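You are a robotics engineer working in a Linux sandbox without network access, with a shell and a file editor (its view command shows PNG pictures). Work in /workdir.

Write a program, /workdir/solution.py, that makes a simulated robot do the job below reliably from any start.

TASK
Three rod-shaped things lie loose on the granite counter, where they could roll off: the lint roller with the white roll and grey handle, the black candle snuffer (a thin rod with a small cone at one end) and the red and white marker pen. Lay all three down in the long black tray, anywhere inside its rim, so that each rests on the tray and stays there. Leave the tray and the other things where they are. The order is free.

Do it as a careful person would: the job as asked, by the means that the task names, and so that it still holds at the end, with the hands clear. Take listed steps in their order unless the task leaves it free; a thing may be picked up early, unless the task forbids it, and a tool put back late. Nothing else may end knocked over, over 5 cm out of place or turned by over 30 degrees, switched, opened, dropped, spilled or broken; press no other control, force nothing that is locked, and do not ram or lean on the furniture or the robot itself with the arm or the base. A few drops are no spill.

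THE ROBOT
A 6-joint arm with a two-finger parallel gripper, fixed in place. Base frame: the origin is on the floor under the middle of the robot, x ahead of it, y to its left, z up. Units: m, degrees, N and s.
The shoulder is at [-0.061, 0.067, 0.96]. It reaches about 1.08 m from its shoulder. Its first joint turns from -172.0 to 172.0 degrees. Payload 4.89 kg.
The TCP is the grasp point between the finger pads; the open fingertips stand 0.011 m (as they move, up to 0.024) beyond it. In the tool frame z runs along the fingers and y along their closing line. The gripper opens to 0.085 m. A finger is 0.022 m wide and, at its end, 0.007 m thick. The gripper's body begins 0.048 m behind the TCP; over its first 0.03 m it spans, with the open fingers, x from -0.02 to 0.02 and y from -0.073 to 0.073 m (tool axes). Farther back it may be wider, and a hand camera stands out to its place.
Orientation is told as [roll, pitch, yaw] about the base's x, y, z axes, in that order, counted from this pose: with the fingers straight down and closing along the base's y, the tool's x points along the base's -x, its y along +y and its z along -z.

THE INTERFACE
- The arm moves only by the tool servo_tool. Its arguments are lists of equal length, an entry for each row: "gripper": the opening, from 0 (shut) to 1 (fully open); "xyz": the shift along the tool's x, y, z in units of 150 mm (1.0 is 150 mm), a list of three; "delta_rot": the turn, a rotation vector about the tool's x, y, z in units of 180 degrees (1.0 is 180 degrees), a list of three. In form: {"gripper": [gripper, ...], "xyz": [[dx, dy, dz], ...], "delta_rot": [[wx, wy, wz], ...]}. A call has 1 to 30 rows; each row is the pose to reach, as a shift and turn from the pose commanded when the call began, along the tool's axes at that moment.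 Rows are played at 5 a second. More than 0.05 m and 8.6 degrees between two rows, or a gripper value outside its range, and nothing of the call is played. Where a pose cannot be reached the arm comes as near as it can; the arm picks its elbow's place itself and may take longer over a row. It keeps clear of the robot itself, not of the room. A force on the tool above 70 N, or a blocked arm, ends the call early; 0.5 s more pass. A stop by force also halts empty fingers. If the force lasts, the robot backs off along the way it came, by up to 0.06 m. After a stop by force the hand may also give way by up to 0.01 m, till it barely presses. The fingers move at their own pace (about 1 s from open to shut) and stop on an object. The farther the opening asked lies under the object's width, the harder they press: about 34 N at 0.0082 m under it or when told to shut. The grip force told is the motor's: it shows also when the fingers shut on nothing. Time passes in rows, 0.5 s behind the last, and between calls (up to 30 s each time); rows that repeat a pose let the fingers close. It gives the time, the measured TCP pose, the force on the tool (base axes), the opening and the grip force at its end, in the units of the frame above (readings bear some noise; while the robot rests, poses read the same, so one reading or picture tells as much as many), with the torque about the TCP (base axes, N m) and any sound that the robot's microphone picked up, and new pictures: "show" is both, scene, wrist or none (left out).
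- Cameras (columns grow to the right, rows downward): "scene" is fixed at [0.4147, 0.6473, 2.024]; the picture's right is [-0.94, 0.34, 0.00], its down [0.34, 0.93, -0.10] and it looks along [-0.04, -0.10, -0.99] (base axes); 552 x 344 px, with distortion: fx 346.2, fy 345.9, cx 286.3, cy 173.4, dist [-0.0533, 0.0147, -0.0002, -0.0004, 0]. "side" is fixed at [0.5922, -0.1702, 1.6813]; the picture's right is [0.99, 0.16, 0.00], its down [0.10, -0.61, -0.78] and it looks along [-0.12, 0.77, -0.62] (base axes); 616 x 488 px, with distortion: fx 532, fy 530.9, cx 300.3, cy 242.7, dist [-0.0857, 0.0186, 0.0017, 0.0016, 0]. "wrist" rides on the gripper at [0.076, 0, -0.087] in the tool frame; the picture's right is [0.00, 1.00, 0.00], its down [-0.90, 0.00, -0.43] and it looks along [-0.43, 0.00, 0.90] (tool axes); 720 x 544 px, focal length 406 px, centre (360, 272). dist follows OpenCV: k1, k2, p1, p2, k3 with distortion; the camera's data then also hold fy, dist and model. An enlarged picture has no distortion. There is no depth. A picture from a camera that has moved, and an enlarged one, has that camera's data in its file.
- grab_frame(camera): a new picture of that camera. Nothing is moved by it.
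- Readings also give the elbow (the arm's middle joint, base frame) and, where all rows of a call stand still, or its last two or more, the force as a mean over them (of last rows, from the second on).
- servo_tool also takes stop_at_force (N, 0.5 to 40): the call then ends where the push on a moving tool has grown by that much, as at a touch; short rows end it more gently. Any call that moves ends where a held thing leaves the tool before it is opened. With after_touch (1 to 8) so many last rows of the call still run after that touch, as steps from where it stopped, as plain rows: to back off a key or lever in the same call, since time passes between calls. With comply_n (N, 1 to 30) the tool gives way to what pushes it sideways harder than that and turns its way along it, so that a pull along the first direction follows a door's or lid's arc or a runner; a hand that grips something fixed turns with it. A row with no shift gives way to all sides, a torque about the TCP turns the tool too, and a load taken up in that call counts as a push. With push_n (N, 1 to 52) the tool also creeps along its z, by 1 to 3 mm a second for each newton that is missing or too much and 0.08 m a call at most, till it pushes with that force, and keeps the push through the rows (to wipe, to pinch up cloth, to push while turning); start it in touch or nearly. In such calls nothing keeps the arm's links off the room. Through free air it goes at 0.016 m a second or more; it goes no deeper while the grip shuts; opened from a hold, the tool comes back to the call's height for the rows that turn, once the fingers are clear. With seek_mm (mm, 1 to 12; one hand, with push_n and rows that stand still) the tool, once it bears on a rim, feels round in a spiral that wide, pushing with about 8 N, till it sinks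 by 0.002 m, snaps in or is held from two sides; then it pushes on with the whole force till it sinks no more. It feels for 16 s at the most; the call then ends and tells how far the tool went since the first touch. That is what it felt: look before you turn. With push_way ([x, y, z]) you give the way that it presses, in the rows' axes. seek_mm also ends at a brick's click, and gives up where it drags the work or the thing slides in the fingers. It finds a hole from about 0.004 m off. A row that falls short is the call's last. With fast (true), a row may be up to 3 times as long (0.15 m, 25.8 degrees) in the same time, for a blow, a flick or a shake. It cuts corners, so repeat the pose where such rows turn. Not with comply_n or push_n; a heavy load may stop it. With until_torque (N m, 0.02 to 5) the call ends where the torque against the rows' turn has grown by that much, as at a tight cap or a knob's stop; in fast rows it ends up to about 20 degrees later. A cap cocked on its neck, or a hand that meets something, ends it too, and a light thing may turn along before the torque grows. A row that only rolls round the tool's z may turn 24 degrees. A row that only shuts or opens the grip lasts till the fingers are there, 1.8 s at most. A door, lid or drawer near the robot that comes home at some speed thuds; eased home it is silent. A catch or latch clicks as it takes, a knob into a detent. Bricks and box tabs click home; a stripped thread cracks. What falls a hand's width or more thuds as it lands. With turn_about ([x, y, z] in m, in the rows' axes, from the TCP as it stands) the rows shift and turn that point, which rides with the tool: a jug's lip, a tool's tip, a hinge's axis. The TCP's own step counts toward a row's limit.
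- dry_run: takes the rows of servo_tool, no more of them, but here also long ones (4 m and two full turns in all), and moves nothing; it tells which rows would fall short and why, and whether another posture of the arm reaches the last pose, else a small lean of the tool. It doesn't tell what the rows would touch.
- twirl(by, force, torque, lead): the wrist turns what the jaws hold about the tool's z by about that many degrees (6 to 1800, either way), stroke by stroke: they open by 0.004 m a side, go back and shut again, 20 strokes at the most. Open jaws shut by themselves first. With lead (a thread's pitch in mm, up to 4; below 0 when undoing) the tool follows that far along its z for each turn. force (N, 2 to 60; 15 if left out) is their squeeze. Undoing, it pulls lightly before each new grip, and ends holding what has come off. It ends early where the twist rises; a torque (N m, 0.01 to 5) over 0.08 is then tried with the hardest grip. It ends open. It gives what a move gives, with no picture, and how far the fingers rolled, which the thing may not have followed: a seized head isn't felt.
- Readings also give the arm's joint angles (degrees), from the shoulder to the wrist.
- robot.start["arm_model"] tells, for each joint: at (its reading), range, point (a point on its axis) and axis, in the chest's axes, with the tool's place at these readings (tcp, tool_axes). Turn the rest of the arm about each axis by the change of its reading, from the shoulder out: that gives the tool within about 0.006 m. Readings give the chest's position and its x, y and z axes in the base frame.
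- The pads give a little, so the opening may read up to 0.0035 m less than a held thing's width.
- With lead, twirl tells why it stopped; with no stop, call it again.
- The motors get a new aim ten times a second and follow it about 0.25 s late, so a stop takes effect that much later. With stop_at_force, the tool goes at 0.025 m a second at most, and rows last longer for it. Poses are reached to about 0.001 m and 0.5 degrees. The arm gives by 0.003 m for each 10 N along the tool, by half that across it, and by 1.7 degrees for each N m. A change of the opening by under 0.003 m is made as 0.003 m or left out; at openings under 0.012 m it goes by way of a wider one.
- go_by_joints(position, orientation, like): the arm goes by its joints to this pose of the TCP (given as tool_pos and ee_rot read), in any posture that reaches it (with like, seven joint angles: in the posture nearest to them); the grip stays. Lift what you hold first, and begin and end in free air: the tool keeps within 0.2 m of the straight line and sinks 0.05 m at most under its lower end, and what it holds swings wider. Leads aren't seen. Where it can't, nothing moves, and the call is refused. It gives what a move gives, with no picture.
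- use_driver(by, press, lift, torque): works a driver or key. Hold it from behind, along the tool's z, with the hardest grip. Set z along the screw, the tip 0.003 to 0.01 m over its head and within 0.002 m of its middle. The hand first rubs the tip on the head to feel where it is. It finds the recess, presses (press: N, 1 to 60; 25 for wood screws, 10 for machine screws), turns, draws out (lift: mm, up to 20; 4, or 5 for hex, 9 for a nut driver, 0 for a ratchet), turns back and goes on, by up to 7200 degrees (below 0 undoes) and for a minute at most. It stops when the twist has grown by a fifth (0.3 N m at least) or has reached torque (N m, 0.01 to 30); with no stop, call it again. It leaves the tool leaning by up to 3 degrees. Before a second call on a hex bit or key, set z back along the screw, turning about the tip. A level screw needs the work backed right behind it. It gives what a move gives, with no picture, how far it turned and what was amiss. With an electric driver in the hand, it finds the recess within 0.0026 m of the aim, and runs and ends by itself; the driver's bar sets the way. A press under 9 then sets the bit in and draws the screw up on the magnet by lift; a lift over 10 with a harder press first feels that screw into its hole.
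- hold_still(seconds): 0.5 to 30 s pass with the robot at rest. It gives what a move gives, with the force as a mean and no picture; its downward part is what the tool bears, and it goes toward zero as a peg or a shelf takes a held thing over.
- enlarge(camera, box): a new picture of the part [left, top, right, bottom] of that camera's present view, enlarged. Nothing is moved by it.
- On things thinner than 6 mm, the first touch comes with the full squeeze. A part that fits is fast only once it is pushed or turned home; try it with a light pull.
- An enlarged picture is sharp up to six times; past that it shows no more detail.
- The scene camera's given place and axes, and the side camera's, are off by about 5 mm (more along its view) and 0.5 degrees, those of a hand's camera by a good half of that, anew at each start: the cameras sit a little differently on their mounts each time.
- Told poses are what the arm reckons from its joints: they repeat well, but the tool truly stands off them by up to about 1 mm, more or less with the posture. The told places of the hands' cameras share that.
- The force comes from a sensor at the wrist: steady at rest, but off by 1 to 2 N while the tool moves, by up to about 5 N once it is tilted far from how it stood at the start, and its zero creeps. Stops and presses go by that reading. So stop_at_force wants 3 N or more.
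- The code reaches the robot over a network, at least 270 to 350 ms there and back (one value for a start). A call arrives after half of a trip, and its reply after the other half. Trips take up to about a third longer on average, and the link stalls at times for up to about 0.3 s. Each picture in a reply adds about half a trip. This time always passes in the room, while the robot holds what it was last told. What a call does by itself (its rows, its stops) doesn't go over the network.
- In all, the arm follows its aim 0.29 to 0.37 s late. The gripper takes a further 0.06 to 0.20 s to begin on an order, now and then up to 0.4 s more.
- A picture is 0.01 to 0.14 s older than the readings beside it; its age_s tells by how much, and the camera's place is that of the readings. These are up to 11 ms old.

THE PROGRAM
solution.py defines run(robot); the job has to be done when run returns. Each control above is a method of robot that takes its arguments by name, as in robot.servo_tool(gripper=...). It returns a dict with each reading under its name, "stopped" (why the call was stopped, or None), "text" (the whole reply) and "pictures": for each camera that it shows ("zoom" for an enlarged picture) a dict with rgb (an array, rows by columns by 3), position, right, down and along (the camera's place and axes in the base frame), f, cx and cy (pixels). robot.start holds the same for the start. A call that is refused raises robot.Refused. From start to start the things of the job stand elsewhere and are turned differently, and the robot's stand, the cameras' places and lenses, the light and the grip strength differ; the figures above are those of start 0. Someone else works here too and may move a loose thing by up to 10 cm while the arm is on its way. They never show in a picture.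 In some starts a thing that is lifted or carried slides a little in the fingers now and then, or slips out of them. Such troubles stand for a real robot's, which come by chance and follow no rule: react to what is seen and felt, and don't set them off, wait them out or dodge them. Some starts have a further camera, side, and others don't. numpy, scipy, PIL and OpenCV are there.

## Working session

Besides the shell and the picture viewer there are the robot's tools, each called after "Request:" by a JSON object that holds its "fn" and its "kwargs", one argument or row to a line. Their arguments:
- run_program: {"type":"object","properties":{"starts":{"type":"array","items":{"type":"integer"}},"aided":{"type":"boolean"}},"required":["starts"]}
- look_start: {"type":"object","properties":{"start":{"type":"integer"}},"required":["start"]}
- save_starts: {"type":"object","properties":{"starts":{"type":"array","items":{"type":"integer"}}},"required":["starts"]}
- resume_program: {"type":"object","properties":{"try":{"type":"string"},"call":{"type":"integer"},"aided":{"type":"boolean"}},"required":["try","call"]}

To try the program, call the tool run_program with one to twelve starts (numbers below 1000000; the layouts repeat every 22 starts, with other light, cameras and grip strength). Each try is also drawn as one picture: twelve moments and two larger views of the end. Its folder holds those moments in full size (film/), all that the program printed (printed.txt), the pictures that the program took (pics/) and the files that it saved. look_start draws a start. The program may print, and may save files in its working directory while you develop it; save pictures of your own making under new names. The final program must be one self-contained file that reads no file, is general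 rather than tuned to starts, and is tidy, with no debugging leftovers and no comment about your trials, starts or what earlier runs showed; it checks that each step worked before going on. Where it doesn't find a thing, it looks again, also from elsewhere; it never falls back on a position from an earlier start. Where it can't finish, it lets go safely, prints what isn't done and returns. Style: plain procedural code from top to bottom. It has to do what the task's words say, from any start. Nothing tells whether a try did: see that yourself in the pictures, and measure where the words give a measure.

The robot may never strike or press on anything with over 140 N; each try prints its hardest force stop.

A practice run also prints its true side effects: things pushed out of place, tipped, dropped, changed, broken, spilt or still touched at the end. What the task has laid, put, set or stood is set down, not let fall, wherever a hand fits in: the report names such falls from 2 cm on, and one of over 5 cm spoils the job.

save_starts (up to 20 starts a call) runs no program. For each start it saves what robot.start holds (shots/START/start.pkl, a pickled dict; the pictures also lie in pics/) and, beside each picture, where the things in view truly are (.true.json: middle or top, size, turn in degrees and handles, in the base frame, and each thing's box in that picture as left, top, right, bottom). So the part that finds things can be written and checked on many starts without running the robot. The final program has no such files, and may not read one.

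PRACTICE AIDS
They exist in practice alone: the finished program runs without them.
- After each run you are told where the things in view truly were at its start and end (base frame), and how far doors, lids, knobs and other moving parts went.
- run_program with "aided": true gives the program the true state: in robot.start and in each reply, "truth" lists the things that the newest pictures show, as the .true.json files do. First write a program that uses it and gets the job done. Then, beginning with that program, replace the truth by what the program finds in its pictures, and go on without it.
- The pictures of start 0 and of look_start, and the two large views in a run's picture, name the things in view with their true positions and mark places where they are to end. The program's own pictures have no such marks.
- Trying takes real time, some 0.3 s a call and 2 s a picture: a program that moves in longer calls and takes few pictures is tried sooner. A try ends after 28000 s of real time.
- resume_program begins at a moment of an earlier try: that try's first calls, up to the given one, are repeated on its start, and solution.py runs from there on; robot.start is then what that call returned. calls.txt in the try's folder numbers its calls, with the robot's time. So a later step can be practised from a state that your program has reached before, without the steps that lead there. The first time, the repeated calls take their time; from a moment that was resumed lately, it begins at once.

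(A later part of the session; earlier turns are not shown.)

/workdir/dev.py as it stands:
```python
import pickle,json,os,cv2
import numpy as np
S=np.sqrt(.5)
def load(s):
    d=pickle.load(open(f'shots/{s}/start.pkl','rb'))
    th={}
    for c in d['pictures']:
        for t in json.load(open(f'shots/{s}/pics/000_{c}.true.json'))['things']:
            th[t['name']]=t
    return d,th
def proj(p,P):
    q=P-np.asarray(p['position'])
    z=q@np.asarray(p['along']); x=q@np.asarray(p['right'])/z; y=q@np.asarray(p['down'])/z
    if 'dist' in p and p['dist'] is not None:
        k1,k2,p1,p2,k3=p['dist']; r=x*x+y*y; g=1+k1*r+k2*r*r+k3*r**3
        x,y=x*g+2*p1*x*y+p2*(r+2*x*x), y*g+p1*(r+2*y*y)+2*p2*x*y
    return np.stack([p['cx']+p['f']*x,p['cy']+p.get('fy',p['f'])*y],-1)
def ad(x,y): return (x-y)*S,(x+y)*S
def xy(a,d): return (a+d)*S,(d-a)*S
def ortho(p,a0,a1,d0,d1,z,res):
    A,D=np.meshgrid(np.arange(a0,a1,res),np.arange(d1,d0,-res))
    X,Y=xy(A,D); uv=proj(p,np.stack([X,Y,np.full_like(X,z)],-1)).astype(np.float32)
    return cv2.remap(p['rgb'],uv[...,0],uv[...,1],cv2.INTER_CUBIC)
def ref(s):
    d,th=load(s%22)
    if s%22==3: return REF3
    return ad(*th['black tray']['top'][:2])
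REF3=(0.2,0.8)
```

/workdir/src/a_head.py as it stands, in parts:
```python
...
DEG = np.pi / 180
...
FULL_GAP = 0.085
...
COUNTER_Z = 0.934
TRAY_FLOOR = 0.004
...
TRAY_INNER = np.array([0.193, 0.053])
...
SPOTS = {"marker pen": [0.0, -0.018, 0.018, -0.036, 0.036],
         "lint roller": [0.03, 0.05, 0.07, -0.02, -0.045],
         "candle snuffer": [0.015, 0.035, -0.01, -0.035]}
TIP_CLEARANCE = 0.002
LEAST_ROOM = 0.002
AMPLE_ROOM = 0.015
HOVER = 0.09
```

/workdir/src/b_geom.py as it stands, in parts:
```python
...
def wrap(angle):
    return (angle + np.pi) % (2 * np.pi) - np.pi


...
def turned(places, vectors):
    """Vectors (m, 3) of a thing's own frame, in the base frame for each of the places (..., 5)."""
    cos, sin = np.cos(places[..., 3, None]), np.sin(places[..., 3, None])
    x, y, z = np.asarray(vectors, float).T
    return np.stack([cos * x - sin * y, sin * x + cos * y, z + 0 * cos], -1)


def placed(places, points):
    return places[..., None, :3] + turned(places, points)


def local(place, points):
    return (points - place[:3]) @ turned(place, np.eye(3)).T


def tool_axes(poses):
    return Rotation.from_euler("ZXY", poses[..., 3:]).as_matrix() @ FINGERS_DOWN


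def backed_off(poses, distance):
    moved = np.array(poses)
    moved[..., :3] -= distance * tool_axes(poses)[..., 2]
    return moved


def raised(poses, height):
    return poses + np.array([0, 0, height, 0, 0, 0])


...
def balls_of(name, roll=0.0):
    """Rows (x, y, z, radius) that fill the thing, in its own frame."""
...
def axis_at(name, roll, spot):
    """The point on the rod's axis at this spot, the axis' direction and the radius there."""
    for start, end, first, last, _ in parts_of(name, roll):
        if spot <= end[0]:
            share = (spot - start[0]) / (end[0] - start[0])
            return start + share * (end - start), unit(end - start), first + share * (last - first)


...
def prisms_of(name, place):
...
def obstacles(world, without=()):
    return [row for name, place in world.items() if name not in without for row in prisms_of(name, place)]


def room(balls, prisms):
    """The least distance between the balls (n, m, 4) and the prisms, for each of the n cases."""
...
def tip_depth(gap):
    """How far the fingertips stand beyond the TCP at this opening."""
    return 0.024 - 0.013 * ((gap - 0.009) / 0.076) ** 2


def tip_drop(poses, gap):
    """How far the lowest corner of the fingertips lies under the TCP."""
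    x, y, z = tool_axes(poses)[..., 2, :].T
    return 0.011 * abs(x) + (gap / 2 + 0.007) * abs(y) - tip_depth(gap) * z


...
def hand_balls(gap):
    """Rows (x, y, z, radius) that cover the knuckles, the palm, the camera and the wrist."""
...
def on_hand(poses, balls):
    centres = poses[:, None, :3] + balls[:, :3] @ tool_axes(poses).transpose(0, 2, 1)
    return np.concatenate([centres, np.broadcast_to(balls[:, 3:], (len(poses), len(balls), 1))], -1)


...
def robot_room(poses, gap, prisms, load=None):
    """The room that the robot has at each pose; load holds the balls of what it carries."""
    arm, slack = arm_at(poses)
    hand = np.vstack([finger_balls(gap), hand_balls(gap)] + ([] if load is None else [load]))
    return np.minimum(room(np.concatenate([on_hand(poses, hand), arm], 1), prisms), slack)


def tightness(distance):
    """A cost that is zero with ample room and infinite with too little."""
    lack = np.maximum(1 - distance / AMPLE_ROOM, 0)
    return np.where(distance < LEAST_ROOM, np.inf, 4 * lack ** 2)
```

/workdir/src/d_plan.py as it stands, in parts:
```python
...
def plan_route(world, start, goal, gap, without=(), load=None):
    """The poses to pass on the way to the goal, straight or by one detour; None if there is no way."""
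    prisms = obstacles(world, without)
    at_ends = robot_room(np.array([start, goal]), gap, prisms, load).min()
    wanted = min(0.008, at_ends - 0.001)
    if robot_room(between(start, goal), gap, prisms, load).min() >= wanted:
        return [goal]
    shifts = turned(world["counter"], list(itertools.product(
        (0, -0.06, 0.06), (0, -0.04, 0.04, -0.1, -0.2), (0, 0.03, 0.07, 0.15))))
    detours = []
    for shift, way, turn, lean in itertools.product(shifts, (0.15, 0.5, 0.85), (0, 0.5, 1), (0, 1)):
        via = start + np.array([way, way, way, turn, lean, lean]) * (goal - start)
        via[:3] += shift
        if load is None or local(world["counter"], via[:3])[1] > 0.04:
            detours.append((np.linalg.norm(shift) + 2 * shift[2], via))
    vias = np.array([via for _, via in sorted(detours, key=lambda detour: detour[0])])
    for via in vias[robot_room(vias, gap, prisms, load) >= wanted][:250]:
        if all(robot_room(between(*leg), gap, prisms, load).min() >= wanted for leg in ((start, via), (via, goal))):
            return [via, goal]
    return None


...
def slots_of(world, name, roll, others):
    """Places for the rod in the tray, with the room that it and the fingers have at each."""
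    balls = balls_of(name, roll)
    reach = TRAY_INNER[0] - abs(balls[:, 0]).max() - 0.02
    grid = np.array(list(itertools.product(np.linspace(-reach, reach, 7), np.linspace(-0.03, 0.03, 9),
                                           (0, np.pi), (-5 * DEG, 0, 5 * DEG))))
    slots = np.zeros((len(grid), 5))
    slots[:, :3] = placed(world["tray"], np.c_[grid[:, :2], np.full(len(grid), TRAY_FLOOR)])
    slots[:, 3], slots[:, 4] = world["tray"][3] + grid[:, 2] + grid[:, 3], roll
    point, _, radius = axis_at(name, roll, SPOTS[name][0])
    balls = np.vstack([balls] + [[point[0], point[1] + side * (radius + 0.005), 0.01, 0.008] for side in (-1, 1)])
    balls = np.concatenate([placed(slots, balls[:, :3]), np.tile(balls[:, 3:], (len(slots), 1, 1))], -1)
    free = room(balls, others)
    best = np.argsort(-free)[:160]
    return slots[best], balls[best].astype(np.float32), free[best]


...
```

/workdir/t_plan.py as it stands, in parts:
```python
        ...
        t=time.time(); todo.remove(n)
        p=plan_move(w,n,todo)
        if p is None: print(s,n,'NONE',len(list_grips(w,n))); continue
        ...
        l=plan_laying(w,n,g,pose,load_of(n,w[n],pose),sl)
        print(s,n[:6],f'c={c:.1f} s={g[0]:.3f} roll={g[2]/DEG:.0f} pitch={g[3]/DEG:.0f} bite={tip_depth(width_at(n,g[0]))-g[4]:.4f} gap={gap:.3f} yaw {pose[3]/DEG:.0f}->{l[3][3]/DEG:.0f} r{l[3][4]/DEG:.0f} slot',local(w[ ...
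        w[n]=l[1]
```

View /workdir/v/a.png

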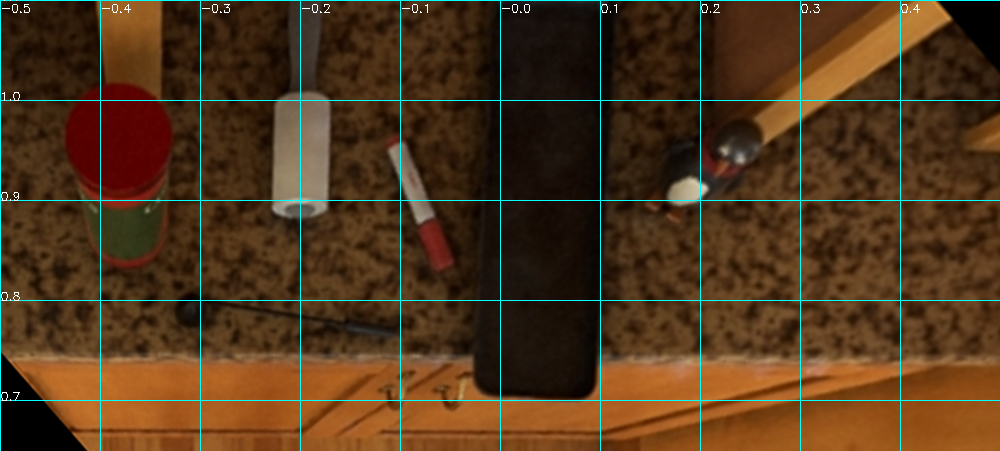

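```bash
cd /workdir; python3 - <<'E'
s=open('src/d_plan.py').read()
s=s.replace("""    best = np.argsort(-free)[:160]
""","""    best = free >= min(0.005, free.max() - 0.002)
""")
s=s.replace("""np.linspace(-reach, reach, 7), np.linspace(-0.03, 0.03, 9),
                                           (0, np.pi), (-5 * DEG, 0, 5 * DEG))))""","""np.linspace(-reach, reach, 7), np.linspace(-0.03, 0.03, 9),
                                           (0, np.pi), (-4 * DEG, 0, 4 * DEG))))""")
s=s.replace("""    for via in vias[robot_room(vias, gap, prisms, load) >= wanted][:250]:
        if all(""","""    for end, share in ((start, 0), (start, 0.5), (goal, 0.5), (start, 0.8), (goal, 0.8), (start, 0.25), (goal, 0.25)):
        if len(vias):
            vias = vias[robot_room(vias + share * (end - vias), gap, prisms, load) >= wanted]
    for via in vias[:30]:
        if all(""")
open('src/d_plan.py','w').write(s)
s=open('dev.py').read()
s=s.replace("REF3=(0.2,0.8)","REF3=(0.2,0.8)")
open('dev.py','w').write(s)
E
python3 t_plan.py $(seq 0 21)
```

```text
0 marker c=4.6 s=0.000 roll=0 pitch=0 bite=0.0070 gap=0.036 yaw 189->139 r0 slot [-0.11   0.015] -176 h=0.036 n=2 left=0.008 t=1.3
0 lint r c=4.5 s=0.030 roll=21 pitch=10 bite=0.0110 gap=0.069 yaw -45->-45 r7 slot [ 0.048 -0.007] 0 h=0.036 n=3 left=0.006 t=0.5
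0 candle c=4.6 s=0.035 roll=7 pitch=10 bite=0.0200 gap=0.023 yaw -43->133 r7 slot [-0.067 -0.03 ] 176 h=0.038 n=3 left=0.008 t=0.9
1 marker c=4.2 s=0.000 roll=0 pitch=0 bite=0.0070 gap=0.036 yaw 3->-41 r0 slot [-0.11   0.015] 4 h=0.036 n=2 left=0.008 t=1.2
1 lint r c=4.3 s=0.030 roll=-14 pitch=10 bite=0.0144 gap=0.069 yaw 153->-45 r0 slot [ 0.048 -0.007] 0 h=0.036 n=3 left=0.006 t=0.5
1 candle c=4.7 s=0.015 roll=14 pitch=0 bite=0.0200 gap=0.023 yaw -42->134 r14 slot [-0.067 -0.03 ] 176 h=0.038 n=2 left=0.008 t=0.7
2 marker c=4.2 s=0.000 roll=0 pitch=0 bite=0.0070 gap=0.036 yaw 45->-41 r0 slot [-0.11   0.015] 4 h=0.036 n=2 left=0.008 t=1.3
2 lint r c=3.7 s=0.030 roll=7 pitch=0 bite=0.0197 gap=0.069 yaw -45->-45 r-7 slot [ 0.048 -0.007] 0 h=0.036 n=3 left=0.006 t=0.5
2 candle c=4.7 s=0.015 roll=14 pitch=0 bite=0.0200 gap=0.023 yaw -42->134 r14 slot [-0.067 -0.03 ] 176 h=0.038 n=2 left=0.008 t=0.7
3 marker c=4.5 s=0.000 roll=0 pitch=-10 bite=0.0052 gap=0.036 yaw 67->46 r0 slot [ 0.11  -0.015] 4 h=0.036 n=2 left=0.008 t=1.2
3 lint roller NONE 101
3 candle c=1.5 s=0.015 roll=0 pitch=0 bite=0.0200 gap=0.023 yaw 129->46 r0 slot [0.067 0.022] -176 h=0.038 n=2 left=0.017 t=0.3
4 marker c=4.2 s=0.000 roll=0 pitch=0 bite=0.0070 gap=0.036 yaw -55->-49 r0 slot [-0.11  -0.015] 176 h=0.036 n=2 left=0.008 t=1.2
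4 lint r c=4.2 s=0.030 roll=-21 pitch=0 bite=0.0127 gap=0.069 yaw 135->135 r-7 slot [0.048 0.007] 0 h=0.036 n=3 left=0.006 t=0.6
4 candle c=6.2 s=0.015 roll=0 pitch=-20 bite=0.0200 gap=0.023 yaw 139->-41 r0 slot [-0.067  0.03 ] -176 h=0.097 n=3 left=0.008 t=1.0
5 marker c=5.6 s=0.000 roll=7 pitch=0 bite=0.0051 gap=0.027 yaw 58->131 r7 slot [-0.11  -0.015] 176 h=0.036 n=2 left=0.008 t=1.3
5 lint r c=4.1 s=0.030 roll=-14 pitch=-10 bite=0.0144 gap=0.069 yaw 68->135 r0 slot [0.048 0.007] 0 h=0.036 n=3 left=0.006 t=0.5
5 candle c=4.4 s=0.035 roll=7 pitch=10 bite=0.0200 gap=0.023 yaw -43->141 r7 slot [-0.067  0.03 ] -176 h=0.038 n=3 left=0.008 t=2.4
6 marker c=4.2 s=0.000 roll=0 pitch=0 bite=0.0070 gap=0.036 yaw 45->-41 r0 slot [-0.11   0.015] 4 h=0.036 n=2 left=0.008 t=1.3
6 lint r c=4.2 s=0.030 roll=14 pitch=-10 bite=0.0144 gap=0.069 yaw 31->135 r0 slot [ 0.048 -0.007] 0 h=0.036 n=3 left=0.006 t=0.5
6 candle c=3.3 s=0.015 roll=0 pitch=0 bite=0.0200 gap=0.023 yaw 143->131 r0 slot [-0.067 -0.03 ] 176 h=0.038 n=3 left=0.008 t=0.4
7 marker c=4.2 s=0.000 roll=0 pitch=0 bite=0.0070 gap=0.036 yaw 132->131 r0 slot [-0.11  -0.015] 176 h=0.036 n=2 left=0.008 t=1.2
7 lint r c=4.1 s=0.030 roll=-7 pitch=-10 bite=0.0181 gap=0.069 yaw 127->-45 r7 slot [0.048 0.007] 0 h=0.036 n=3 left=0.006 t=0.6
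7 candle c=4.4 s=0.035 roll=7 pitch=10 bite=0.0200 gap=0.023 yaw -43->141 r7 slot [-0.067  0.03 ] -176 h=0.038 n=3 left=0.008 t=2.3
8 marker c=4.1 s=0.000 roll=0 pitch=0 bite=0.0070 gap=0.036 yaw -27->-41 r0 slot [-0.11   0.015] 4 h=0.036 n=2 left=0.008 t=1.3
8 lint r c=4.3 s=0.030 roll=-7 pitch=10 bite=0.0181 gap=0.069 yaw 174->-45 r-7 slot [ 0.048 -0.007] 0 h=0.036 n=3 left=0.006 t=0.5
8 candle c=4.7 s=0.015 roll=14 pitch=0 bite=0.0200 gap=0.023 yaw -42->134 r14 slot [-0.067 -0.03 ] 176 h=0.038 n=2 left=0.008 t=0.8
9 marker c=5.2 s=0.018 roll=7 pitch=0 bite=0.0051 gap=0.036 yaw 26->139 r-7 slot [-0.11   0.022] -176 h=0.036 n=2 left=0.008 t=1.3
9 lint r c=2.0 s=0.030 roll=-14 pitch=-10 bite=0.0144 gap=0.069 yaw 46->-41 r7 slot [ 0.048 -0.   ] 4 h=0.036 n=3 left=0.008 t=0.5
9 candle c=4.5 s=0.015 roll=7 pitch=-10 bite=0.0200 gap=0.023 yaw 133->-51 r7 slot [-0.067 -0.03 ] 176 h=0.070 n=3 left=0.008 t=1.0
10 marker c=4.0 s=0.000 roll=0 pitch=0 bite=0.0070 gap=0.036 yaw -52->-49 r0 slot [-0.11  -0.015] -4 h=0.036 n=2 left=0.008 t=1.4
10 lint r c=4.1 s=0.030 roll=14 pitch=0 bite=0.0161 gap=0.069 yaw -3->135 r0 slot [0.048 0.007] 0 h=0.036 n=3 left=0.006 t=0.5
10 candle c=4.4 s=0.035 roll=7 pitch=10 bite=0.0200 gap=0.023 yaw -43->141 r7 slot [-0.067  0.03 ] -176 h=0.038 n=3 left=0.008 t=2.0
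11 marker c=4.3 s=0.000 roll=0 pitch=0 bite=0.0070 gap=0.036 yaw 7->-41 r0 slot [-0.11   0.015] -176 h=0.036 n=2 left=0.008 t=1.2
11 lint r c=5.5 s=0.030 roll=-21 pitch=-20 bite=0.0095 gap=0.069 yaw 48->139 r-21 slot [ 0.048 -0.   ] 4 h=0.036 n=3 left=0.006 t=0.5
11 candle c=3.7 s=0.015 roll=7 pitch=-10 bite=0.0200 gap=0.023 yaw 51->-51 r7 slot [-0.067 -0.03 ] 176 h=0.038 n=3 left=0.008 t=0.4
12 marker c=4.2 s=0.000 roll=0 pitch=0 bite=0.0070 gap=0.036 yaw 45->-41 r0 slot [-0.11   0.015] 4 h=0.036 n=2 left=0.008 t=1.1
12 lint r c=3.7 s=0.030 roll=7 pitch=0 bite=0.0197 gap=0.069 yaw -45->-45 r-7 slot [ 0.048 -0.007] 0 h=0.036 n=3 left=0.006 t=0.5
12 candle c=3.7 s=0.015 roll=0 pitch=0 bite=0.0200 gap=0.023 yaw -37->131 r0 slot [-0.067 -0.03 ] 176 h=0.038 n=2 left=0.008 t=0.3
13 marker c=4.2 s=0.000 roll=0 pitch=0 bite=0.0070 gap=0.036 yaw 45->-41 r0 slot [-0.11   0.015] 4 h=0.036 n=2 left=0.008 t=1.1
13 lint r c=3.9 s=0.030 roll=14 pitch=0 bite=0.0161 gap=0.069 yaw -31->-45 r0 slot [ 0.048 -0.007] 0 h=0.036 n=3 left=0.006 t=0.5
13 candle c=3.7 s=0.015 roll=0 pitch=0 bite=0.0200 gap=0.023 yaw -49->131 r0 slot [-0.067 -0.03 ] 176 h=0.038 n=2 left=0.008 t=0.3
14 marker c=4.8 s=0.000 roll=7 pitch=0 bite=0.0051 gap=0.036 yaw 45->-41 r0 slot [-0.11   0.015] 4 h=0.036 n=2 left=0.008 t=1.3
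14 lint r c=4.0 s=0.030 roll=14 pitch=10 bite=0.0144 gap=0.069 yaw -50->-45 r0 slot [ 0.048 -0.007] 0 h=0.036 n=3 left=0.006 t=0.5
14 candle c=3.6 s=0.015 roll=0 pitch=0 bite=0.0200 gap=0.023 yaw -27->131 r0 slot [-0.067 -0.03 ] 176 h=0.038 n=2 left=0.008 t=0.3
15 marker c=4.1 s=0.000 roll=0 pitch=0 bite=0.0070 gap=0.036 yaw -85->-49 r0 slot [-0.11  -0.015] -4 h=0.036 n=2 left=0.008 t=1.2
15 lint r c=4.2 s=0.030 roll=21 pitch=0 bite=0.0127 gap=0.069 yaw -46->-45 r7 slot [0.048 0.008] 0 h=0.036 n=3 left=0.006 t=0.5
15 candle snuffer NONE 687
16 marker c=4.9 s=-0.018 roll=7 pitch=0 bite=0.0051 gap=0.036 yaw 45->-41 r7 slot [-0.11   0.022] 4 h=0.036 n=2 left=0.008 t=1.5
16 lint r c=3.1 s=-0.020 roll=-21 pitch=0 bite=0.0162 gap=0.043 yaw 135->139 r-7 slot [ 0.048 -0.   ] 4 h=0.036 n=3 left=0.008 t=0.6
16 candle c=3.8 s=0.015 roll=7 pitch=0 bite=0.0200 gap=0.023 yaw -32->133 r7 slot [-0.067 -0.03 ] 176 h=0.038 n=2 left=0.008 t=0.6
17 marker c=4.2 s=0.000 roll=0 pitch=0 bite=0.0070 gap=0.036 yaw 144->139 r0 slot [-0.11   0.015] -176 h=0.036 n=2 left=0.008 t=1.2
17 lint r c=4.4 s=0.030 roll=14 pitch=-10 bite=0.0144 gap=0.069 yaw -25->135 r0 slot [ 0.048 -0.007] 0 h=0.036 n=3 left=0.006 t=0.5
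17 candle c=4.7 s=0.015 roll=14 pitch=0 bite=0.0200 gap=0.023 yaw -42->134 r14 slot [-0.067 -0.03 ] 176 h=0.038 n=2 left=0.008 t=0.7
18 marker c=4.7 s=0.000 roll=0 pitch=-10 bite=0.0052 gap=0.036 yaw 45->-41 r0 slot [-0.11   0.015] 4 h=0.036 n=2 left=0.008 t=1.2
18 lint r c=4.1 s=0.030 roll=14 pitch=0 bite=0.0161 gap=0.069 yaw 43->-45 r0 slot [ 0.048 -0.007] 0 h=0.036 n=3 left=0.006 t=0.5
18 candle c=4.7 s=0.015 roll=14 pitch=0 bite=0.0200 gap=0.023 yaw -42->134 r14 slot [-0.067 -0.03 ] 176 h=0.038 n=2 left=0.008 t=0.7
19 marker c=5.2 s=-0.018 roll=0 pitch=-10 bite=0.0052 gap=0.036 yaw 58->-41 r0 slot [-0.11   0.015] 4 h=0.036 n=2 left=0.008 t=1.2
19 lint r c=4.5 s=0.030 roll=-21 pitch=0 bite=0.0127 gap=0.069 yaw 135->135 r-7 slot [ 0.048 -0.007] 0 h=0.036 n=3 left=0.006 t=0.6
19 candle c=4.8 s=0.015 roll=-7 pitch=0 bite=0.0200 gap=0.023 yaw 137->-47 r-7 slot [-0.067 -0.03 ] 176 h=0.070 n=3 left=0.008 t=1.2
20 marker c=4.2 s=0.000 roll=0 pitch=0 bite=0.0070 gap=0.036 yaw 23->-41 r0 slot [-0.11   0.015] 4 h=0.036 n=2 left=0.008 t=1.4
20 lint r c=3.9 s=0.030 roll=-14 pitch=10 bite=0.0144 gap=0.069 yaw 135->135 r0 slot [ 0.048 -0.007] 0 h=0.036 n=3 left=0.006 t=0.5
20 candle c=4.7 s=0.015 roll=14 pitch=0 bite=0.0200 gap=0.023 yaw -42->134 r14 slot [-0.067 -0.03 ] 176 h=0.038 n=2 left=0.008 t=0.7
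21 marker c=4.2 s=0.000 roll=0 pitch=0 bite=0.0070 gap=0.036 yaw 26->-41 r0 slot [-0.11   0.015] 4 h=0.036 n=2 left=0.008 t=1.2
21 lint r c=3.9 s=0.030 roll=-14 pitch=10 bite=0.0144 gap=0.069 yaw 135->135 r0 slot [ 0.048 -0.007] 0 h=0.036 n=3 left=0.006 t=0.5
21 candle c=4.7 s=0.015 roll=14 pitch=0 bite=0.0200 gap=0.023 yaw -42->134 r14 slot [-0.067 -0.03 ] 176 h=0.038 n=2 left=0.008 t=0.7
```

```bash
cd /workdir; cat > src/d_plan.py <<'E'

# ---------------------------------------------------------------- planning


def between(corners):
    """Poses at short steps along straight legs through the corners."""
    legs = []
    for start, goal in zip(corners, corners[1:]):
        steps = max(np.linalg.norm(goal[:3] - start[:3]) / 0.012, abs(goal[3:] - start[3:]).max() / (5 * DEG))
        legs.append(np.linspace(start, goal, int(steps) + 2))
    return np.vstack(legs)


def plan_route(world, start, goal, gap, without=(), load=None):
    """The poses to pass on the way to the goal, straight or by a detour; None if there is no way."""
    prisms = obstacles(world, without)
    wanted = min(0.008, robot_room(np.array([start, goal]), gap, prisms, load).min() - 0.001)
    if robot_room(between([start, goal]), gap, prisms, load).min() >= wanted:
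        return [goal]
    shifts = np.array(list(itertools.product((0, -0.06, 0.06), (0, -0.04, 0.04, -0.1, -0.2), (0, 0.03, 0.07, 0.15))))
    shifts = turned(world["counter"], shifts[np.argsort(np.linalg.norm(shifts, axis=1) + 3 * shifts[:, 2])])
    routes = []
    for shift, way, turns in itertools.product(shifts, (0.5, 0.25, 0.75, 0.05, 0.95), ((0, 0), (1, 1), (0, 1))):
        vias = [start + np.array([way] * 3 + [turn] * 3) * (goal - start) + np.r_[shift, 0, 0, 0] for turn in turns]
        if load is None or local(world["counter"], vias[0][:3])[1] > 0.04:
            routes.append([start, *vias, goal])
    routes = np.array(routes).reshape(-1, 4, 6)
    for share, leg in itertools.product((0.5, 0.8, 0.2), (1, 0, 2)):
        if len(routes):
            poses = routes[:, leg] + share * (routes[:, leg + 1] - routes[:, leg])
            routes = routes[robot_room(poses, gap, prisms, load) >= wanted]
    for route in routes[:40]:
        if robot_room(between(route), gap, prisms, load).min() >= wanted:
            return list(route[1:])
    return None


def width_at(name, spot):
    return 2 * axis_at(name, 0.0, spot)[2]


def release_gap(width):
    return max(width + 0.009, 0.014)


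def grip_poses(name, places, grips):
    """The hand's poses that hold the rod at the places (n, 5) by the grips (n, 5) of one spot."""
    places, grips = np.broadcast_arrays(np.atleast_2d(places), np.atleast_2d(grips))
    _, yaw, roll, pitch, setback = grips.T
    point, way, _ = axis_at(name, places[0, 4], grips[0, 0])
    point = placed(places, [point])[:, 0]
    square = np.arctan2(way[1], way[0]) + np.arcsin(np.tan(np.arcsin(way[2])) * np.tan(roll) * np.cos(yaw))
    ahead = np.arctan2(point[:, 1], point[:, 0])
    yaw = ahead + wrap(places[:, 3] + square + yaw - ahead)
    return backed_off(np.c_[point, yaw, roll, pitch], setback[:, None])


def load_of(name, place, pose):
    """The balls of the rod in the tool frame, when the hand at this pose holds it at this place."""
    balls = balls_of(name, place[4])
    balls[:, :3] = (placed(place, balls[:, :3]) - pose[:3]) @ tool_axes(pose)
    return balls


def list_grips(world, name):
    """The ways to take the rod as (cost, grip, opening), the best first."""
    place, others = world[name], obstacles(world, [name])
    found = []
    for spot, spare in itertools.product(SPOTS[name], (0.018, 0.009)):
        width = width_at(name, spot)
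        gap = max(width + spare, 0.014)
        grips = np.array(list(itertools.product([spot], (0, np.pi), ROLLS, PITCHES, [0])))
        poses = grip_poses(name, place, grips)
        drop = np.maximum(tip_drop(poses, gap), tip_drop(poses, width))
        setback = (drop + TIP_CLEARANCE + place[2] - poses[:, 2]) / -tool_axes(poses)[:, 2, 2]
        grips[:, 4] = np.maximum(setback, tip_depth(width) - 0.018)
        bite = np.maximum(tip_depth(width) - grips[:, 4], 1e-4)
        poses = grip_poses(name, place, grips)
        free = np.min([robot_room(backed_off(poses, back), gap, others) for back in (0, 0.02, 0.045)]
                      + [robot_room(backed_off(poses, HOVER), FULL_GAP, others),
                         robot_room(raised(poses, CARRY_HEIGHTS[0]), width, others),
                         room(on_hand(poses, hand_balls(gap)), prisms_of(name, place))], 0)
        cost = (tightness(free) + 25 * abs(spot - SPOTS[name][0]) + 60 * (0.018 - spare) + 0.006 / bite
                + 3 * grips[:, 2] ** 2 + 2 * grips[:, 3] ** 2)
        found += [(cost[i], grips[i], gap) for i in np.flatnonzero((free > LEAST_ROOM) & (bite > 0.0025))]
    return sorted(found, key=lambda entry: entry[0])


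def slots_of(world, name, others):
    """Places for the rod in the tray, its balls and the fingertips' at each, and what each costs."""
    now = world.get(name, world["tray"])
    balls = balls_of(name, now[4])
    reach = TRAY_INNER[0] - (abs(balls[:, 0]) + balls[:, 3]).max() - 0.012
    grid = np.array(list(itertools.product(np.linspace(-reach, reach, 5), np.linspace(-0.03, 0.03, 11),
                                           (0, np.pi), np.array([-6, -3, 0, 3, 6]) * DEG)))
    slots = np.c_[placed(world["tray"], np.c_[grid[:, :2], np.full(len(grid), TRAY_FLOOR)]),
                  world["tray"][3] + grid[:, 2] + grid[:, 3], np.full(len(grid), now[4])]
    (x, y, z), _, radius = axis_at(name, now[4], SPOTS[name][0])
    balls = np.vstack([balls] + [[x, y + side * (radius + 0.005), z, 0.008] for side in (-1, 1)])
    balls = np.concatenate([placed(slots, balls[:, :3]), np.tile(balls[:, 3:], (len(slots), 1, 1))], -1)
    free = room(balls, others)
    cost = tightness(free) + 0.3 * abs(wrap(slots[:, 3] - now[3])) + 3 * np.maximum(np.hypot(*slots[:, :2].T) - 0.9, 0)
    if name == "lint roller":
        cost -= 2 * np.linalg.norm(slots[:, :2] - now[:2], axis=1)
    fit = free >= min(0.006, free.max() - 0.002)
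    return slots[fit], balls[fit].astype(np.float32), cost[fit].astype(np.float32)


def list_slots(world, name, later):
    """Places for the rod in the tray, each with the cost of the best way to lay the later rods beside it."""
    names = [name] + later
    options = [slots_of(world, other, obstacles(world, names)) for other in names]
    total = np.zeros([len(slots) for slots, _, _ in options], np.float32)
    for i, (_, balls, cost) in enumerate(options):
        total += cost.reshape([-1 if k == i else 1 for k in range(len(names))])
        for j in range(i):
            apart = np.ones((total.shape[j], total.shape[i]), np.float32)
            for x, y, _, radius in options[j][1][:, :-2].transpose(1, 2, 0)[..., None, None]:
                gaps = np.sqrt((x - balls[..., 0]) ** 2 + (y - balls[..., 1]) ** 2) - radius - balls[..., 3]
                apart = np.minimum(apart, gaps.min(-1))
            total += tightness(apart).reshape([total.shape[k] if k in (i, j) else 1 for k in range(len(names))])
    return options[0][0], total.reshape(len(total), -1).min(1)


def plan_laying(world, name, grip, start, load, slots):
    """How to lay the held rod in the tray, as (cost, place, route, last pose); None if there is no way."""
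    others = obstacles(world, [name])
    width = width_at(name, grip[0])
    gap = release_gap(width)
    rolls = [grip[2]] if name == "candle snuffer" else ROLLS[abs(ROLLS) < abs(grip[2]) + DEG]
    places, cost = np.repeat(slots[0], len(rolls), 0), np.repeat(slots[1], len(rolls))
    grips = np.tile(grip, (len(places), 1))
    grips[:, 2] = np.tile(rolls, len(slots[0]))
    poses = grip_poses(name, places, grips)
    free = np.min([robot_room(poses, gap, others, load),
                   robot_room(raised(poses, CARRY_HEIGHTS[0]), width, others),
                   robot_room(backed_off(poses, 0.06), gap, others)], 0)
    cost = cost + tightness(free) + 3 * poses[:, 4] ** 2 + 0.15 * abs(poses[:, 3] - start[3])
    cost[free < LEAST_ROOM] = np.inf
    underside = (on_hand(start[None], load)[0, :, 2] - load[:, 3]).min() - COUNTER_Z
    at_start = robot_room(start[None], width, others, load)[0]
    for _ in range(4):
        best = np.argmin(cost)
        if np.isinf(cost[best]):
            break
        for height in CARRY_HEIGHTS:
            lifted, above = raised(start, max(height - underside, 0)), raised(poses[best], height - TRAY_FLOOR)
            lifts = robot_room(between([start, lifted]), width, others, load)
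            sinks = robot_room(between([above, poses[best]]), width, others, load)
            if lifts.min() < min(at_start, LEAST_ROOM) - 0.001 or sinks.min() < 0.001:
                break
            route = min(lifts[-1], sinks[0]) > 0.005 and plan_route(world, lifted, above, width, [name], load)
            if route:
                route = [lifted] + route
                return cost[best] + 25 * (max(pose[2] for pose in route) - start[2]), places[best], route, poses[best]
        cost[abs(poses - poses[best]).dot([1, 1, 0, 0.1, 0.2, 0]) < 0.05] = np.inf
    return None


def plan_grip(world, name, later):
    """The best way to take the rod such that it can be laid in the tray, as (cost, grip, opening)."""
    slots = list_slots(world, name, later)
    plans, tried = [], []
    for cost, grip, gap in list_grips(world, name):
        if len(plans) >= 6 or len(tried) >= 30:
            break
        if any(abs(grip - other).dot([5, 1, 1, 1, 0]) < 0.2 for other in tried):
            continue
        tried.append(grip)
        pose = grip_poses(name, world[name], grip)[0]
        laying = plan_laying(world, name, grip, pose, load_of(name, world[name], pose), slots)
        if laying:
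            plans.append((cost + laying[0], grip, gap))
    return min(plans, key=lambda plan: plan[0], default=None)
E
python3 - <<'E'
s=open('src/b_geom.py').read()
i=s.index('def tightness')
s=s[:i]+'''def tightness(distance):
    """A cost that is zero with ample room and grows as the room shrinks."""
    return 4 * np.maximum(1 - distance / AMPLE_ROOM, 0) ** 2
'''
open('src/b_geom.py','w').write(s)
s=open('src/a_head.py').read()
s+='''ROLLS = np.arange(-42, 43, 7) * DEG
PITCHES = np.arange(-40, 41, 10) * DEG
CARRY_HEIGHTS = (0.036, 0.05, 0.068, 0.095)
'''
open('src/a_head.py','w').write(s)
s=open('t_plan.py').read()
s=s.replace('plan_move','plan_grip').replace("left={sl[1].max():.3f}","togo={sl[1].min():.1f} free={room(np.c_[placed(l[1],balls_of(n)[:,:3]),balls_of(n)[:,3]][None],obstacles(w,[n]+todo))[0]:.4f}")
open('t_plan.py','w').write(s)
E
python3 t_plan.py $(seq 0 10) > /tmp/p1 & python3 t_plan.py $(seq 11 21) > /tmp/p2; wait; cat /tmp/p1 /tmp/p2
```

```text
0 marker c=4.8 s=0.000 roll=0 pitch=0 bite=0.0070 gap=0.036 yaw 189->141 r0 slot [-0.109  0.018] -174 h=0.036 n=2 togo=1.8 free=0.0135 t=1.9
0 lint r c=4.0 s=0.050 roll=21 pitch=0 bite=0.0127 gap=0.069 yaw -45->-42 r0 slot [ 0.062 -0.   ] 3 h=0.036 n=4 togo=1.1 free=0.0093 t=0.7
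0 candle c=4.2 s=0.035 roll=7 pitch=10 bite=0.0180 gap=0.023 yaw -43->134 r7 slot [-0.07 -0.03] 177 h=0.038 n=4 togo=1.3 free=0.0104 t=1.3
1 marker c=3.8 s=0.000 roll=0 pitch=0 bite=0.0070 gap=0.036 yaw 3->-39 r0 slot [ 0.109 -0.018] 6 h=0.036 n=2 togo=1.1 free=0.0135 t=1.6
1 lint r c=2.6 s=0.030 roll=-14 pitch=10 bite=0.0144 gap=0.069 yaw 153->138 r0 slot [-0.062 -0.   ] -177 h=0.036 n=4 togo=0.5 free=0.0093 t=0.7
1 candle c=4.2 s=0.015 roll=0 pitch=-10 bite=0.0180 gap=0.023 yaw 135->132 r0 slot [0.07 0.03] -3 h=0.038 n=4 togo=0.4 free=0.0105 t=0.6
2 marker c=4.8 s=0.000 roll=0 pitch=0 bite=0.0070 gap=0.036 yaw 45->129 r0 slot [-0.109 -0.018] 174 h=0.036 n=2 togo=2.0 free=0.0135 t=1.7
2 lint r c=3.0 s=0.030 roll=7 pitch=0 bite=0.0180 gap=0.069 yaw -45->-48 r0 slot [0.062 0.   ] -3 h=0.036 n=4 togo=1.1 free=0.0093 t=0.8
2 candle c=4.6 s=0.015 roll=0 pitch=-10 bite=0.0180 gap=0.023 yaw 135->-42 r0 slot [-0.07  0.03] -177 h=0.038 n=4 togo=1.3 free=0.0104 t=0.6
3 marker c=5.6 s=0.018 roll=0 pitch=0 bite=0.0070 gap=0.036 yaw 67->48 r0 slot [ 0.109 -0.018] 6 h=0.036 n=2 togo=2.0 free=0.0135 t=1.8
3 lint r c=14.0 s=0.030 roll=14 pitch=-20 bite=0.0131 gap=0.069 yaw 44->48 r-14 slot [-0.062  0.006] 6 h=0.036 n=2 togo=2.2 free=0.0088 t=0.3
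3 candle snuffer NONE 1055
4 marker c=4.2 s=0.000 roll=0 pitch=0 bite=0.0070 gap=0.036 yaw -55->-51 r0 slot [-0.109 -0.018] 174 h=0.036 n=2 togo=1.5 free=0.0135 t=1.8
4 lint r c=3.5 s=0.030 roll=-21 pitch=0 bite=0.0127 gap=0.069 yaw 135->132 r-7 slot [0.062 0.   ] -3 h=0.036 n=4 togo=1.1 free=0.0093 t=0.8
4 candle c=3.8 s=0.015 roll=0 pitch=-10 bite=0.0180 gap=0.023 yaw 139->-42 r0 slot [-0.07  0.03] -177 h=0.038 n=4 togo=1.3 free=0.0105 t=1.0
5 marker c=5.7 s=0.000 roll=7 pitch=0 bite=0.0051 gap=0.027 yaw 58->129 r-7 slot [0.109 0.018] 174 h=0.036 n=4 togo=1.9 free=0.0123 t=2.1
5 lint r c=3.3 s=0.030 roll=0 pitch=-10 bite=0.0180 gap=0.069 yaw 68->-48 r0 slot [-0.062 -0.   ] 177 h=0.036 n=4 togo=1.1 free=0.0093 t=0.8
5 candle c=4.2 s=0.015 roll=0 pitch=-10 bite=0.0180 gap=0.023 yaw 135->138 r0 slot [ 0.07 -0.03] 3 h=0.038 n=4 togo=0.4 free=0.0104 t=0.6
6 marker c=4.5 s=0.000 roll=0 pitch=0 bite=0.0070 gap=0.036 yaw 45->129 r0 slot [-0.109 -0.018] 174 h=0.036 n=2 togo=1.6 free=0.0135 t=1.8
6 lint r c=3.0 s=0.030 roll=0 pitch=-10 bite=0.0180 gap=0.069 yaw 31->132 r0 slot [0.062 0.   ] -3 h=0.036 n=4 togo=0.8 free=0.0093 t=0.7
6 candle c=2.4 s=0.015 roll=0 pitch=0 bite=0.0180 gap=0.023 yaw 143->138 r0 slot [-0.07  0.03] -177 h=0.038 n=4 togo=0.4 free=0.0104 t=0.6
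7 marker c=3.5 s=0.000 roll=0 pitch=0 bite=0.0070 gap=0.036 yaw 132->129 r0 slot [0.109 0.018] 174 h=0.036 n=4 togo=0.9 free=0.0123 t=2.0
7 lint r c=2.4 s=0.030 roll=-7 pitch=-10 bite=0.0180 gap=0.069 yaw 127->132 r0 slot [-0.062  0.   ] 177 h=0.036 n=2 togo=0.5 free=0.0093 t=0.3
7 candle c=4.2 s=0.015 roll=0 pitch=-10 bite=0.0180 gap=0.023 yaw 135->138 r0 slot [ 0.07 -0.03] 3 h=0.038 n=4 togo=0.4 free=0.0104 t=0.6
8 marker c=3.7 s=0.000 roll=0 pitch=0 bite=0.0070 gap=0.036 yaw 153->141 r0 slot [ 0.109 -0.018] 6 h=0.036 n=2 togo=1.0 free=0.0135 t=1.6
8 lint r c=2.7 s=0.030 roll=-7 pitch=10 bite=0.0180 gap=0.069 yaw 174->138 r0 slot [-0.062  0.   ] -177 h=0.036 n=4 togo=0.6 free=0.0093 t=0.7
8 candle c=4.2 s=0.015 roll=0 pitch=-10 bite=0.0180 gap=0.023 yaw 135->132 r0 slot [0.07 0.03] -3 h=0.038 n=4 togo=0.4 free=0.0104 t=0.6
9 marker c=5.1 s=0.018 roll=7 pitch=0 bite=0.0051 gap=0.036 yaw 26->-39 r-7 slot [ 0.109 -0.018] 6 h=0.036 n=4 togo=1.8 free=0.0135 t=2.1
9 lint r c=3.2 s=0.030 roll=0 pitch=-10 bite=0.0180 gap=0.069 yaw 46->138 r0 slot [-0.062  0.   ] -177 h=0.036 n=2 togo=1.1 free=0.0093 t=0.3
9 candle c=4.2 s=0.015 roll=0 pitch=-10 bite=0.0180 gap=0.023 yaw 135->132 r0 slot [0.07 0.03] -3 h=0.038 n=4 togo=0.4 free=0.0104 t=0.5
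10 marker c=3.7 s=0.000 roll=0 pitch=0 bite=0.0070 gap=0.036 yaw 128->141 r0 slot [ 0.109 -0.018] 6 h=0.036 n=2 togo=1.1 free=0.0135 t=1.5
10 lint r c=2.7 s=0.030 roll=-7 pitch=10 bite=0.0180 gap=0.069 yaw 177->138 r0 slot [-0.062  0.   ] -177 h=0.036 n=4 togo=0.6 free=0.0093 t=0.6
10 candle c=4.5 s=0.015 roll=-7 pitch=0 bite=0.0180 gap=0.023 yaw 137->134 r-7 slot [0.07 0.03] -3 h=0.038 n=4 togo=0.4 free=0.0104 t=0.5
11 marker c=4.7 s=0.000 roll=0 pitch=0 bite=0.0070 gap=0.036 yaw 7->-39 r0 slot [-0.109  0.018] -174 h=0.036 n=2 togo=1.9 free=0.0135 t=1.7
11 lint r c=4.4 s=0.050 roll=-14 pitch=-10 bite=0.0144 gap=0.069 yaw 48->138 r-14 slot [0.062 0.   ] 3 h=0.036 n=4 togo=1.3 free=0.0093 t=0.7
11 candle c=3.4 s=0.035 roll=0 pitch=-10 bite=0.0180 gap=0.023 yaw 53->-48 r0 slot [-0.07 -0.03] 177 h=0.038 n=4 togo=0.9 free=0.0104 t=0.6
12 marker c=4.8 s=0.000 roll=0 pitch=0 bite=0.0070 gap=0.036 yaw 45->129 r0 slot [-0.109 -0.018] 174 h=0.036 n=2 togo=1.9 free=0.0135 t=1.7
12 lint r c=3.0 s=0.030 roll=7 pitch=0 bite=0.0180 gap=0.069 yaw -45->-48 r0 slot [0.062 0.   ] -3 h=0.036 n=4 togo=1.1 free=0.0093 t=0.7
12 candle c=3.8 s=0.015 roll=0 pitch=0 bite=0.0180 gap=0.023 yaw -37->138 r0 slot [-0.07  0.03] -177 h=0.038 n=4 togo=1.3 free=0.0104 t=0.7
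13 marker c=4.8 s=0.000 roll=0 pitch=0 bite=0.0070 gap=0.036 yaw 45->129 r0 slot [-0.109 -0.018] 174 h=0.036 n=2 togo=2.0 free=0.0135 t=1.8
13 lint r c=3.2 s=0.030 roll=14 pitch=0 bite=0.0161 gap=0.069 yaw -31->-48 r0 slot [0.062 0.   ] -3 h=0.036 n=4 togo=1.2 free=0.0093 t=0.7
13 candle c=3.8 s=0.015 roll=0 pitch=0 bite=0.0180 gap=0.023 yaw 131->-42 r0 slot [-0.07  0.03] -177 h=0.038 n=4 togo=1.3 free=0.0104 t=0.6
14 marker c=5.0 s=0.000 roll=7 pitch=0 bite=0.0051 gap=0.036 yaw 45->129 r7 slot [-0.109 -0.018] 174 h=0.036 n=2 togo=1.9 free=0.0135 t=1.8
14 lint r c=3.2 s=0.030 roll=14 pitch=10 bite=0.0144 gap=0.069 yaw -50->-48 r0 slot [ 0.062 -0.   ] -3 h=0.036 n=4 togo=1.1 free=0.0093 t=0.7
14 candle c=3.7 s=0.015 roll=0 pitch=0 bite=0.0180 gap=0.023 yaw -27->138 r0 slot [-0.07  0.03] -177 h=0.038 n=4 togo=1.2 free=0.0104 t=0.7
15 marker c=4.4 s=0.000 roll=0 pitch=0 bite=0.0070 gap=0.036 yaw -85->-51 r0 slot [-0.109 -0.018] -6 h=0.036 n=2 togo=1.7 free=0.0123 t=1.9
15 lint r c=3.5 s=0.030 roll=21 pitch=0 bite=0.0127 gap=0.069 yaw -46->-48 r7 slot [0.062 0.   ] -3 h=0.036 n=4 togo=1.1 free=0.0093 t=0.8
15 candle c=4.8 s=0.015 roll=0 pitch=-20 bite=0.0180 gap=0.023 yaw 135->-42 r0 slot [-0.07  0.03] -177 h=0.038 n=4 togo=1.3 free=0.0104 t=1.0
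16 marker c=5.0 s=-0.036 roll=0 pitch=0 bite=0.0070 gap=0.036 yaw 45->-39 r0 slot [-0.109  0.018] 6 h=0.036 n=2 togo=1.9 free=0.0123 t=2.1
16 lint r c=4.5 s=0.030 roll=14 pitch=10 bite=0.0144 gap=0.060 yaw -45->-42 r7 slot [0.062 0.   ] 3 h=0.036 n=4 togo=1.1 free=0.0093 t=0.8
16 candle c=4.1 s=0.015 roll=7 pitch=0 bite=0.0180 gap=0.023 yaw -32->134 r7 slot [-0.07 -0.03] 177 h=0.038 n=2 togo=1.2 free=0.0105 t=1.1
17 marker c=3.8 s=0.000 roll=0 pitch=0 bite=0.0070 gap=0.036 yaw 144->141 r0 slot [ 0.109 -0.018] -174 h=0.036 n=2 togo=1.1 free=0.0123 t=1.7
17 lint r c=2.9 s=0.030 roll=14 pitch=-10 bite=0.0144 gap=0.069 yaw -25->-42 r0 slot [-0.062  0.   ] -177 h=0.036 n=4 togo=0.7 free=0.0093 t=0.8
17 candle c=4.2 s=0.015 roll=0 pitch=-10 bite=0.0180 gap=0.023 yaw 135->132 r0 slot [0.07 0.03] -3 h=0.038 n=4 togo=0.4 free=0.0104 t=0.6
18 marker c=4.8 s=-0.018 roll=0 pitch=0 bite=0.0070 gap=0.036 yaw 45->129 r0 slot [0.109 0.018] 174 h=0.036 n=4 togo=1.9 free=0.0123 t=2.1
18 lint r c=3.1 s=0.030 roll=0 pitch=0 bite=0.0180 gap=0.069 yaw 43->132 r0 slot [-0.062  0.   ] 177 h=0.036 n=2 togo=1.0 free=0.0093 t=0.3
18 candle c=4.2 s=0.015 roll=0 pitch=-10 bite=0.0180 gap=0.023 yaw 135->138 r0 slot [ 0.07 -0.03] 3 h=0.038 n=4 togo=0.4 free=0.0105 t=0.6
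19 marker c=5.4 s=-0.018 roll=0 pitch=-10 bite=0.0052 gap=0.036 yaw 58->-39 r0 slot [-0.109  0.018] 6 h=0.036 n=2 togo=1.9 free=0.0123 t=1.8
19 lint r c=3.5 s=0.030 roll=-21 pitch=0 bite=0.0127 gap=0.069 yaw 135->138 r-7 slot [0.062 0.   ] 3 h=0.036 n=4 togo=1.1 free=0.0093 t=0.7
19 candle c=4.1 s=0.015 roll=0 pitch=-20 bite=0.0180 gap=0.023 yaw 135->-48 r0 slot [-0.07 -0.03] 177 h=0.038 n=4 togo=1.3 free=0.0105 t=1.5
20 marker c=4.7 s=0.000 roll=0 pitch=0 bite=0.0070 gap=0.036 yaw 23->-39 r0 slot [-0.109  0.018] 6 h=0.036 n=2 togo=1.9 free=0.0123 t=1.6
20 lint r c=3.1 s=0.030 roll=7 pitch=10 bite=0.0180 gap=0.069 yaw -45->-42 r0 slot [0.062 0.   ] 3 h=0.036 n=4 togo=1.1 free=0.0093 t=0.6
20 candle c=3.8 s=0.015 roll=0 pitch=-10 bite=0.0180 gap=0.023 yaw 135->-48 r0 slot [-0.07 -0.03] 177 h=0.038 n=4 togo=1.3 free=0.0105 t=0.5
21 marker c=4.7 s=0.000 roll=0 pitch=0 bite=0.0070 gap=0.036 yaw 26->-39 r0 slot [-0.109  0.018] 6 h=0.036 n=2 togo=1.9 free=0.0123 t=1.5
21 lint r c=3.1 s=0.030 roll=14 pitch=0 bite=0.0161 gap=0.069 yaw -45->-42 r0 slot [0.062 0.   ] 3 h=0.036 n=4 togo=1.1 free=0.0093 t=0.6
21 candle c=3.8 s=0.015 roll=0 pitch=-10 bite=0.0180 gap=0.023 yaw 135->-48 r0 slot [-0.07 -0.03] 177 h=0.038 n=4 togo=1.3 free=0.0104 t=0.5
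```

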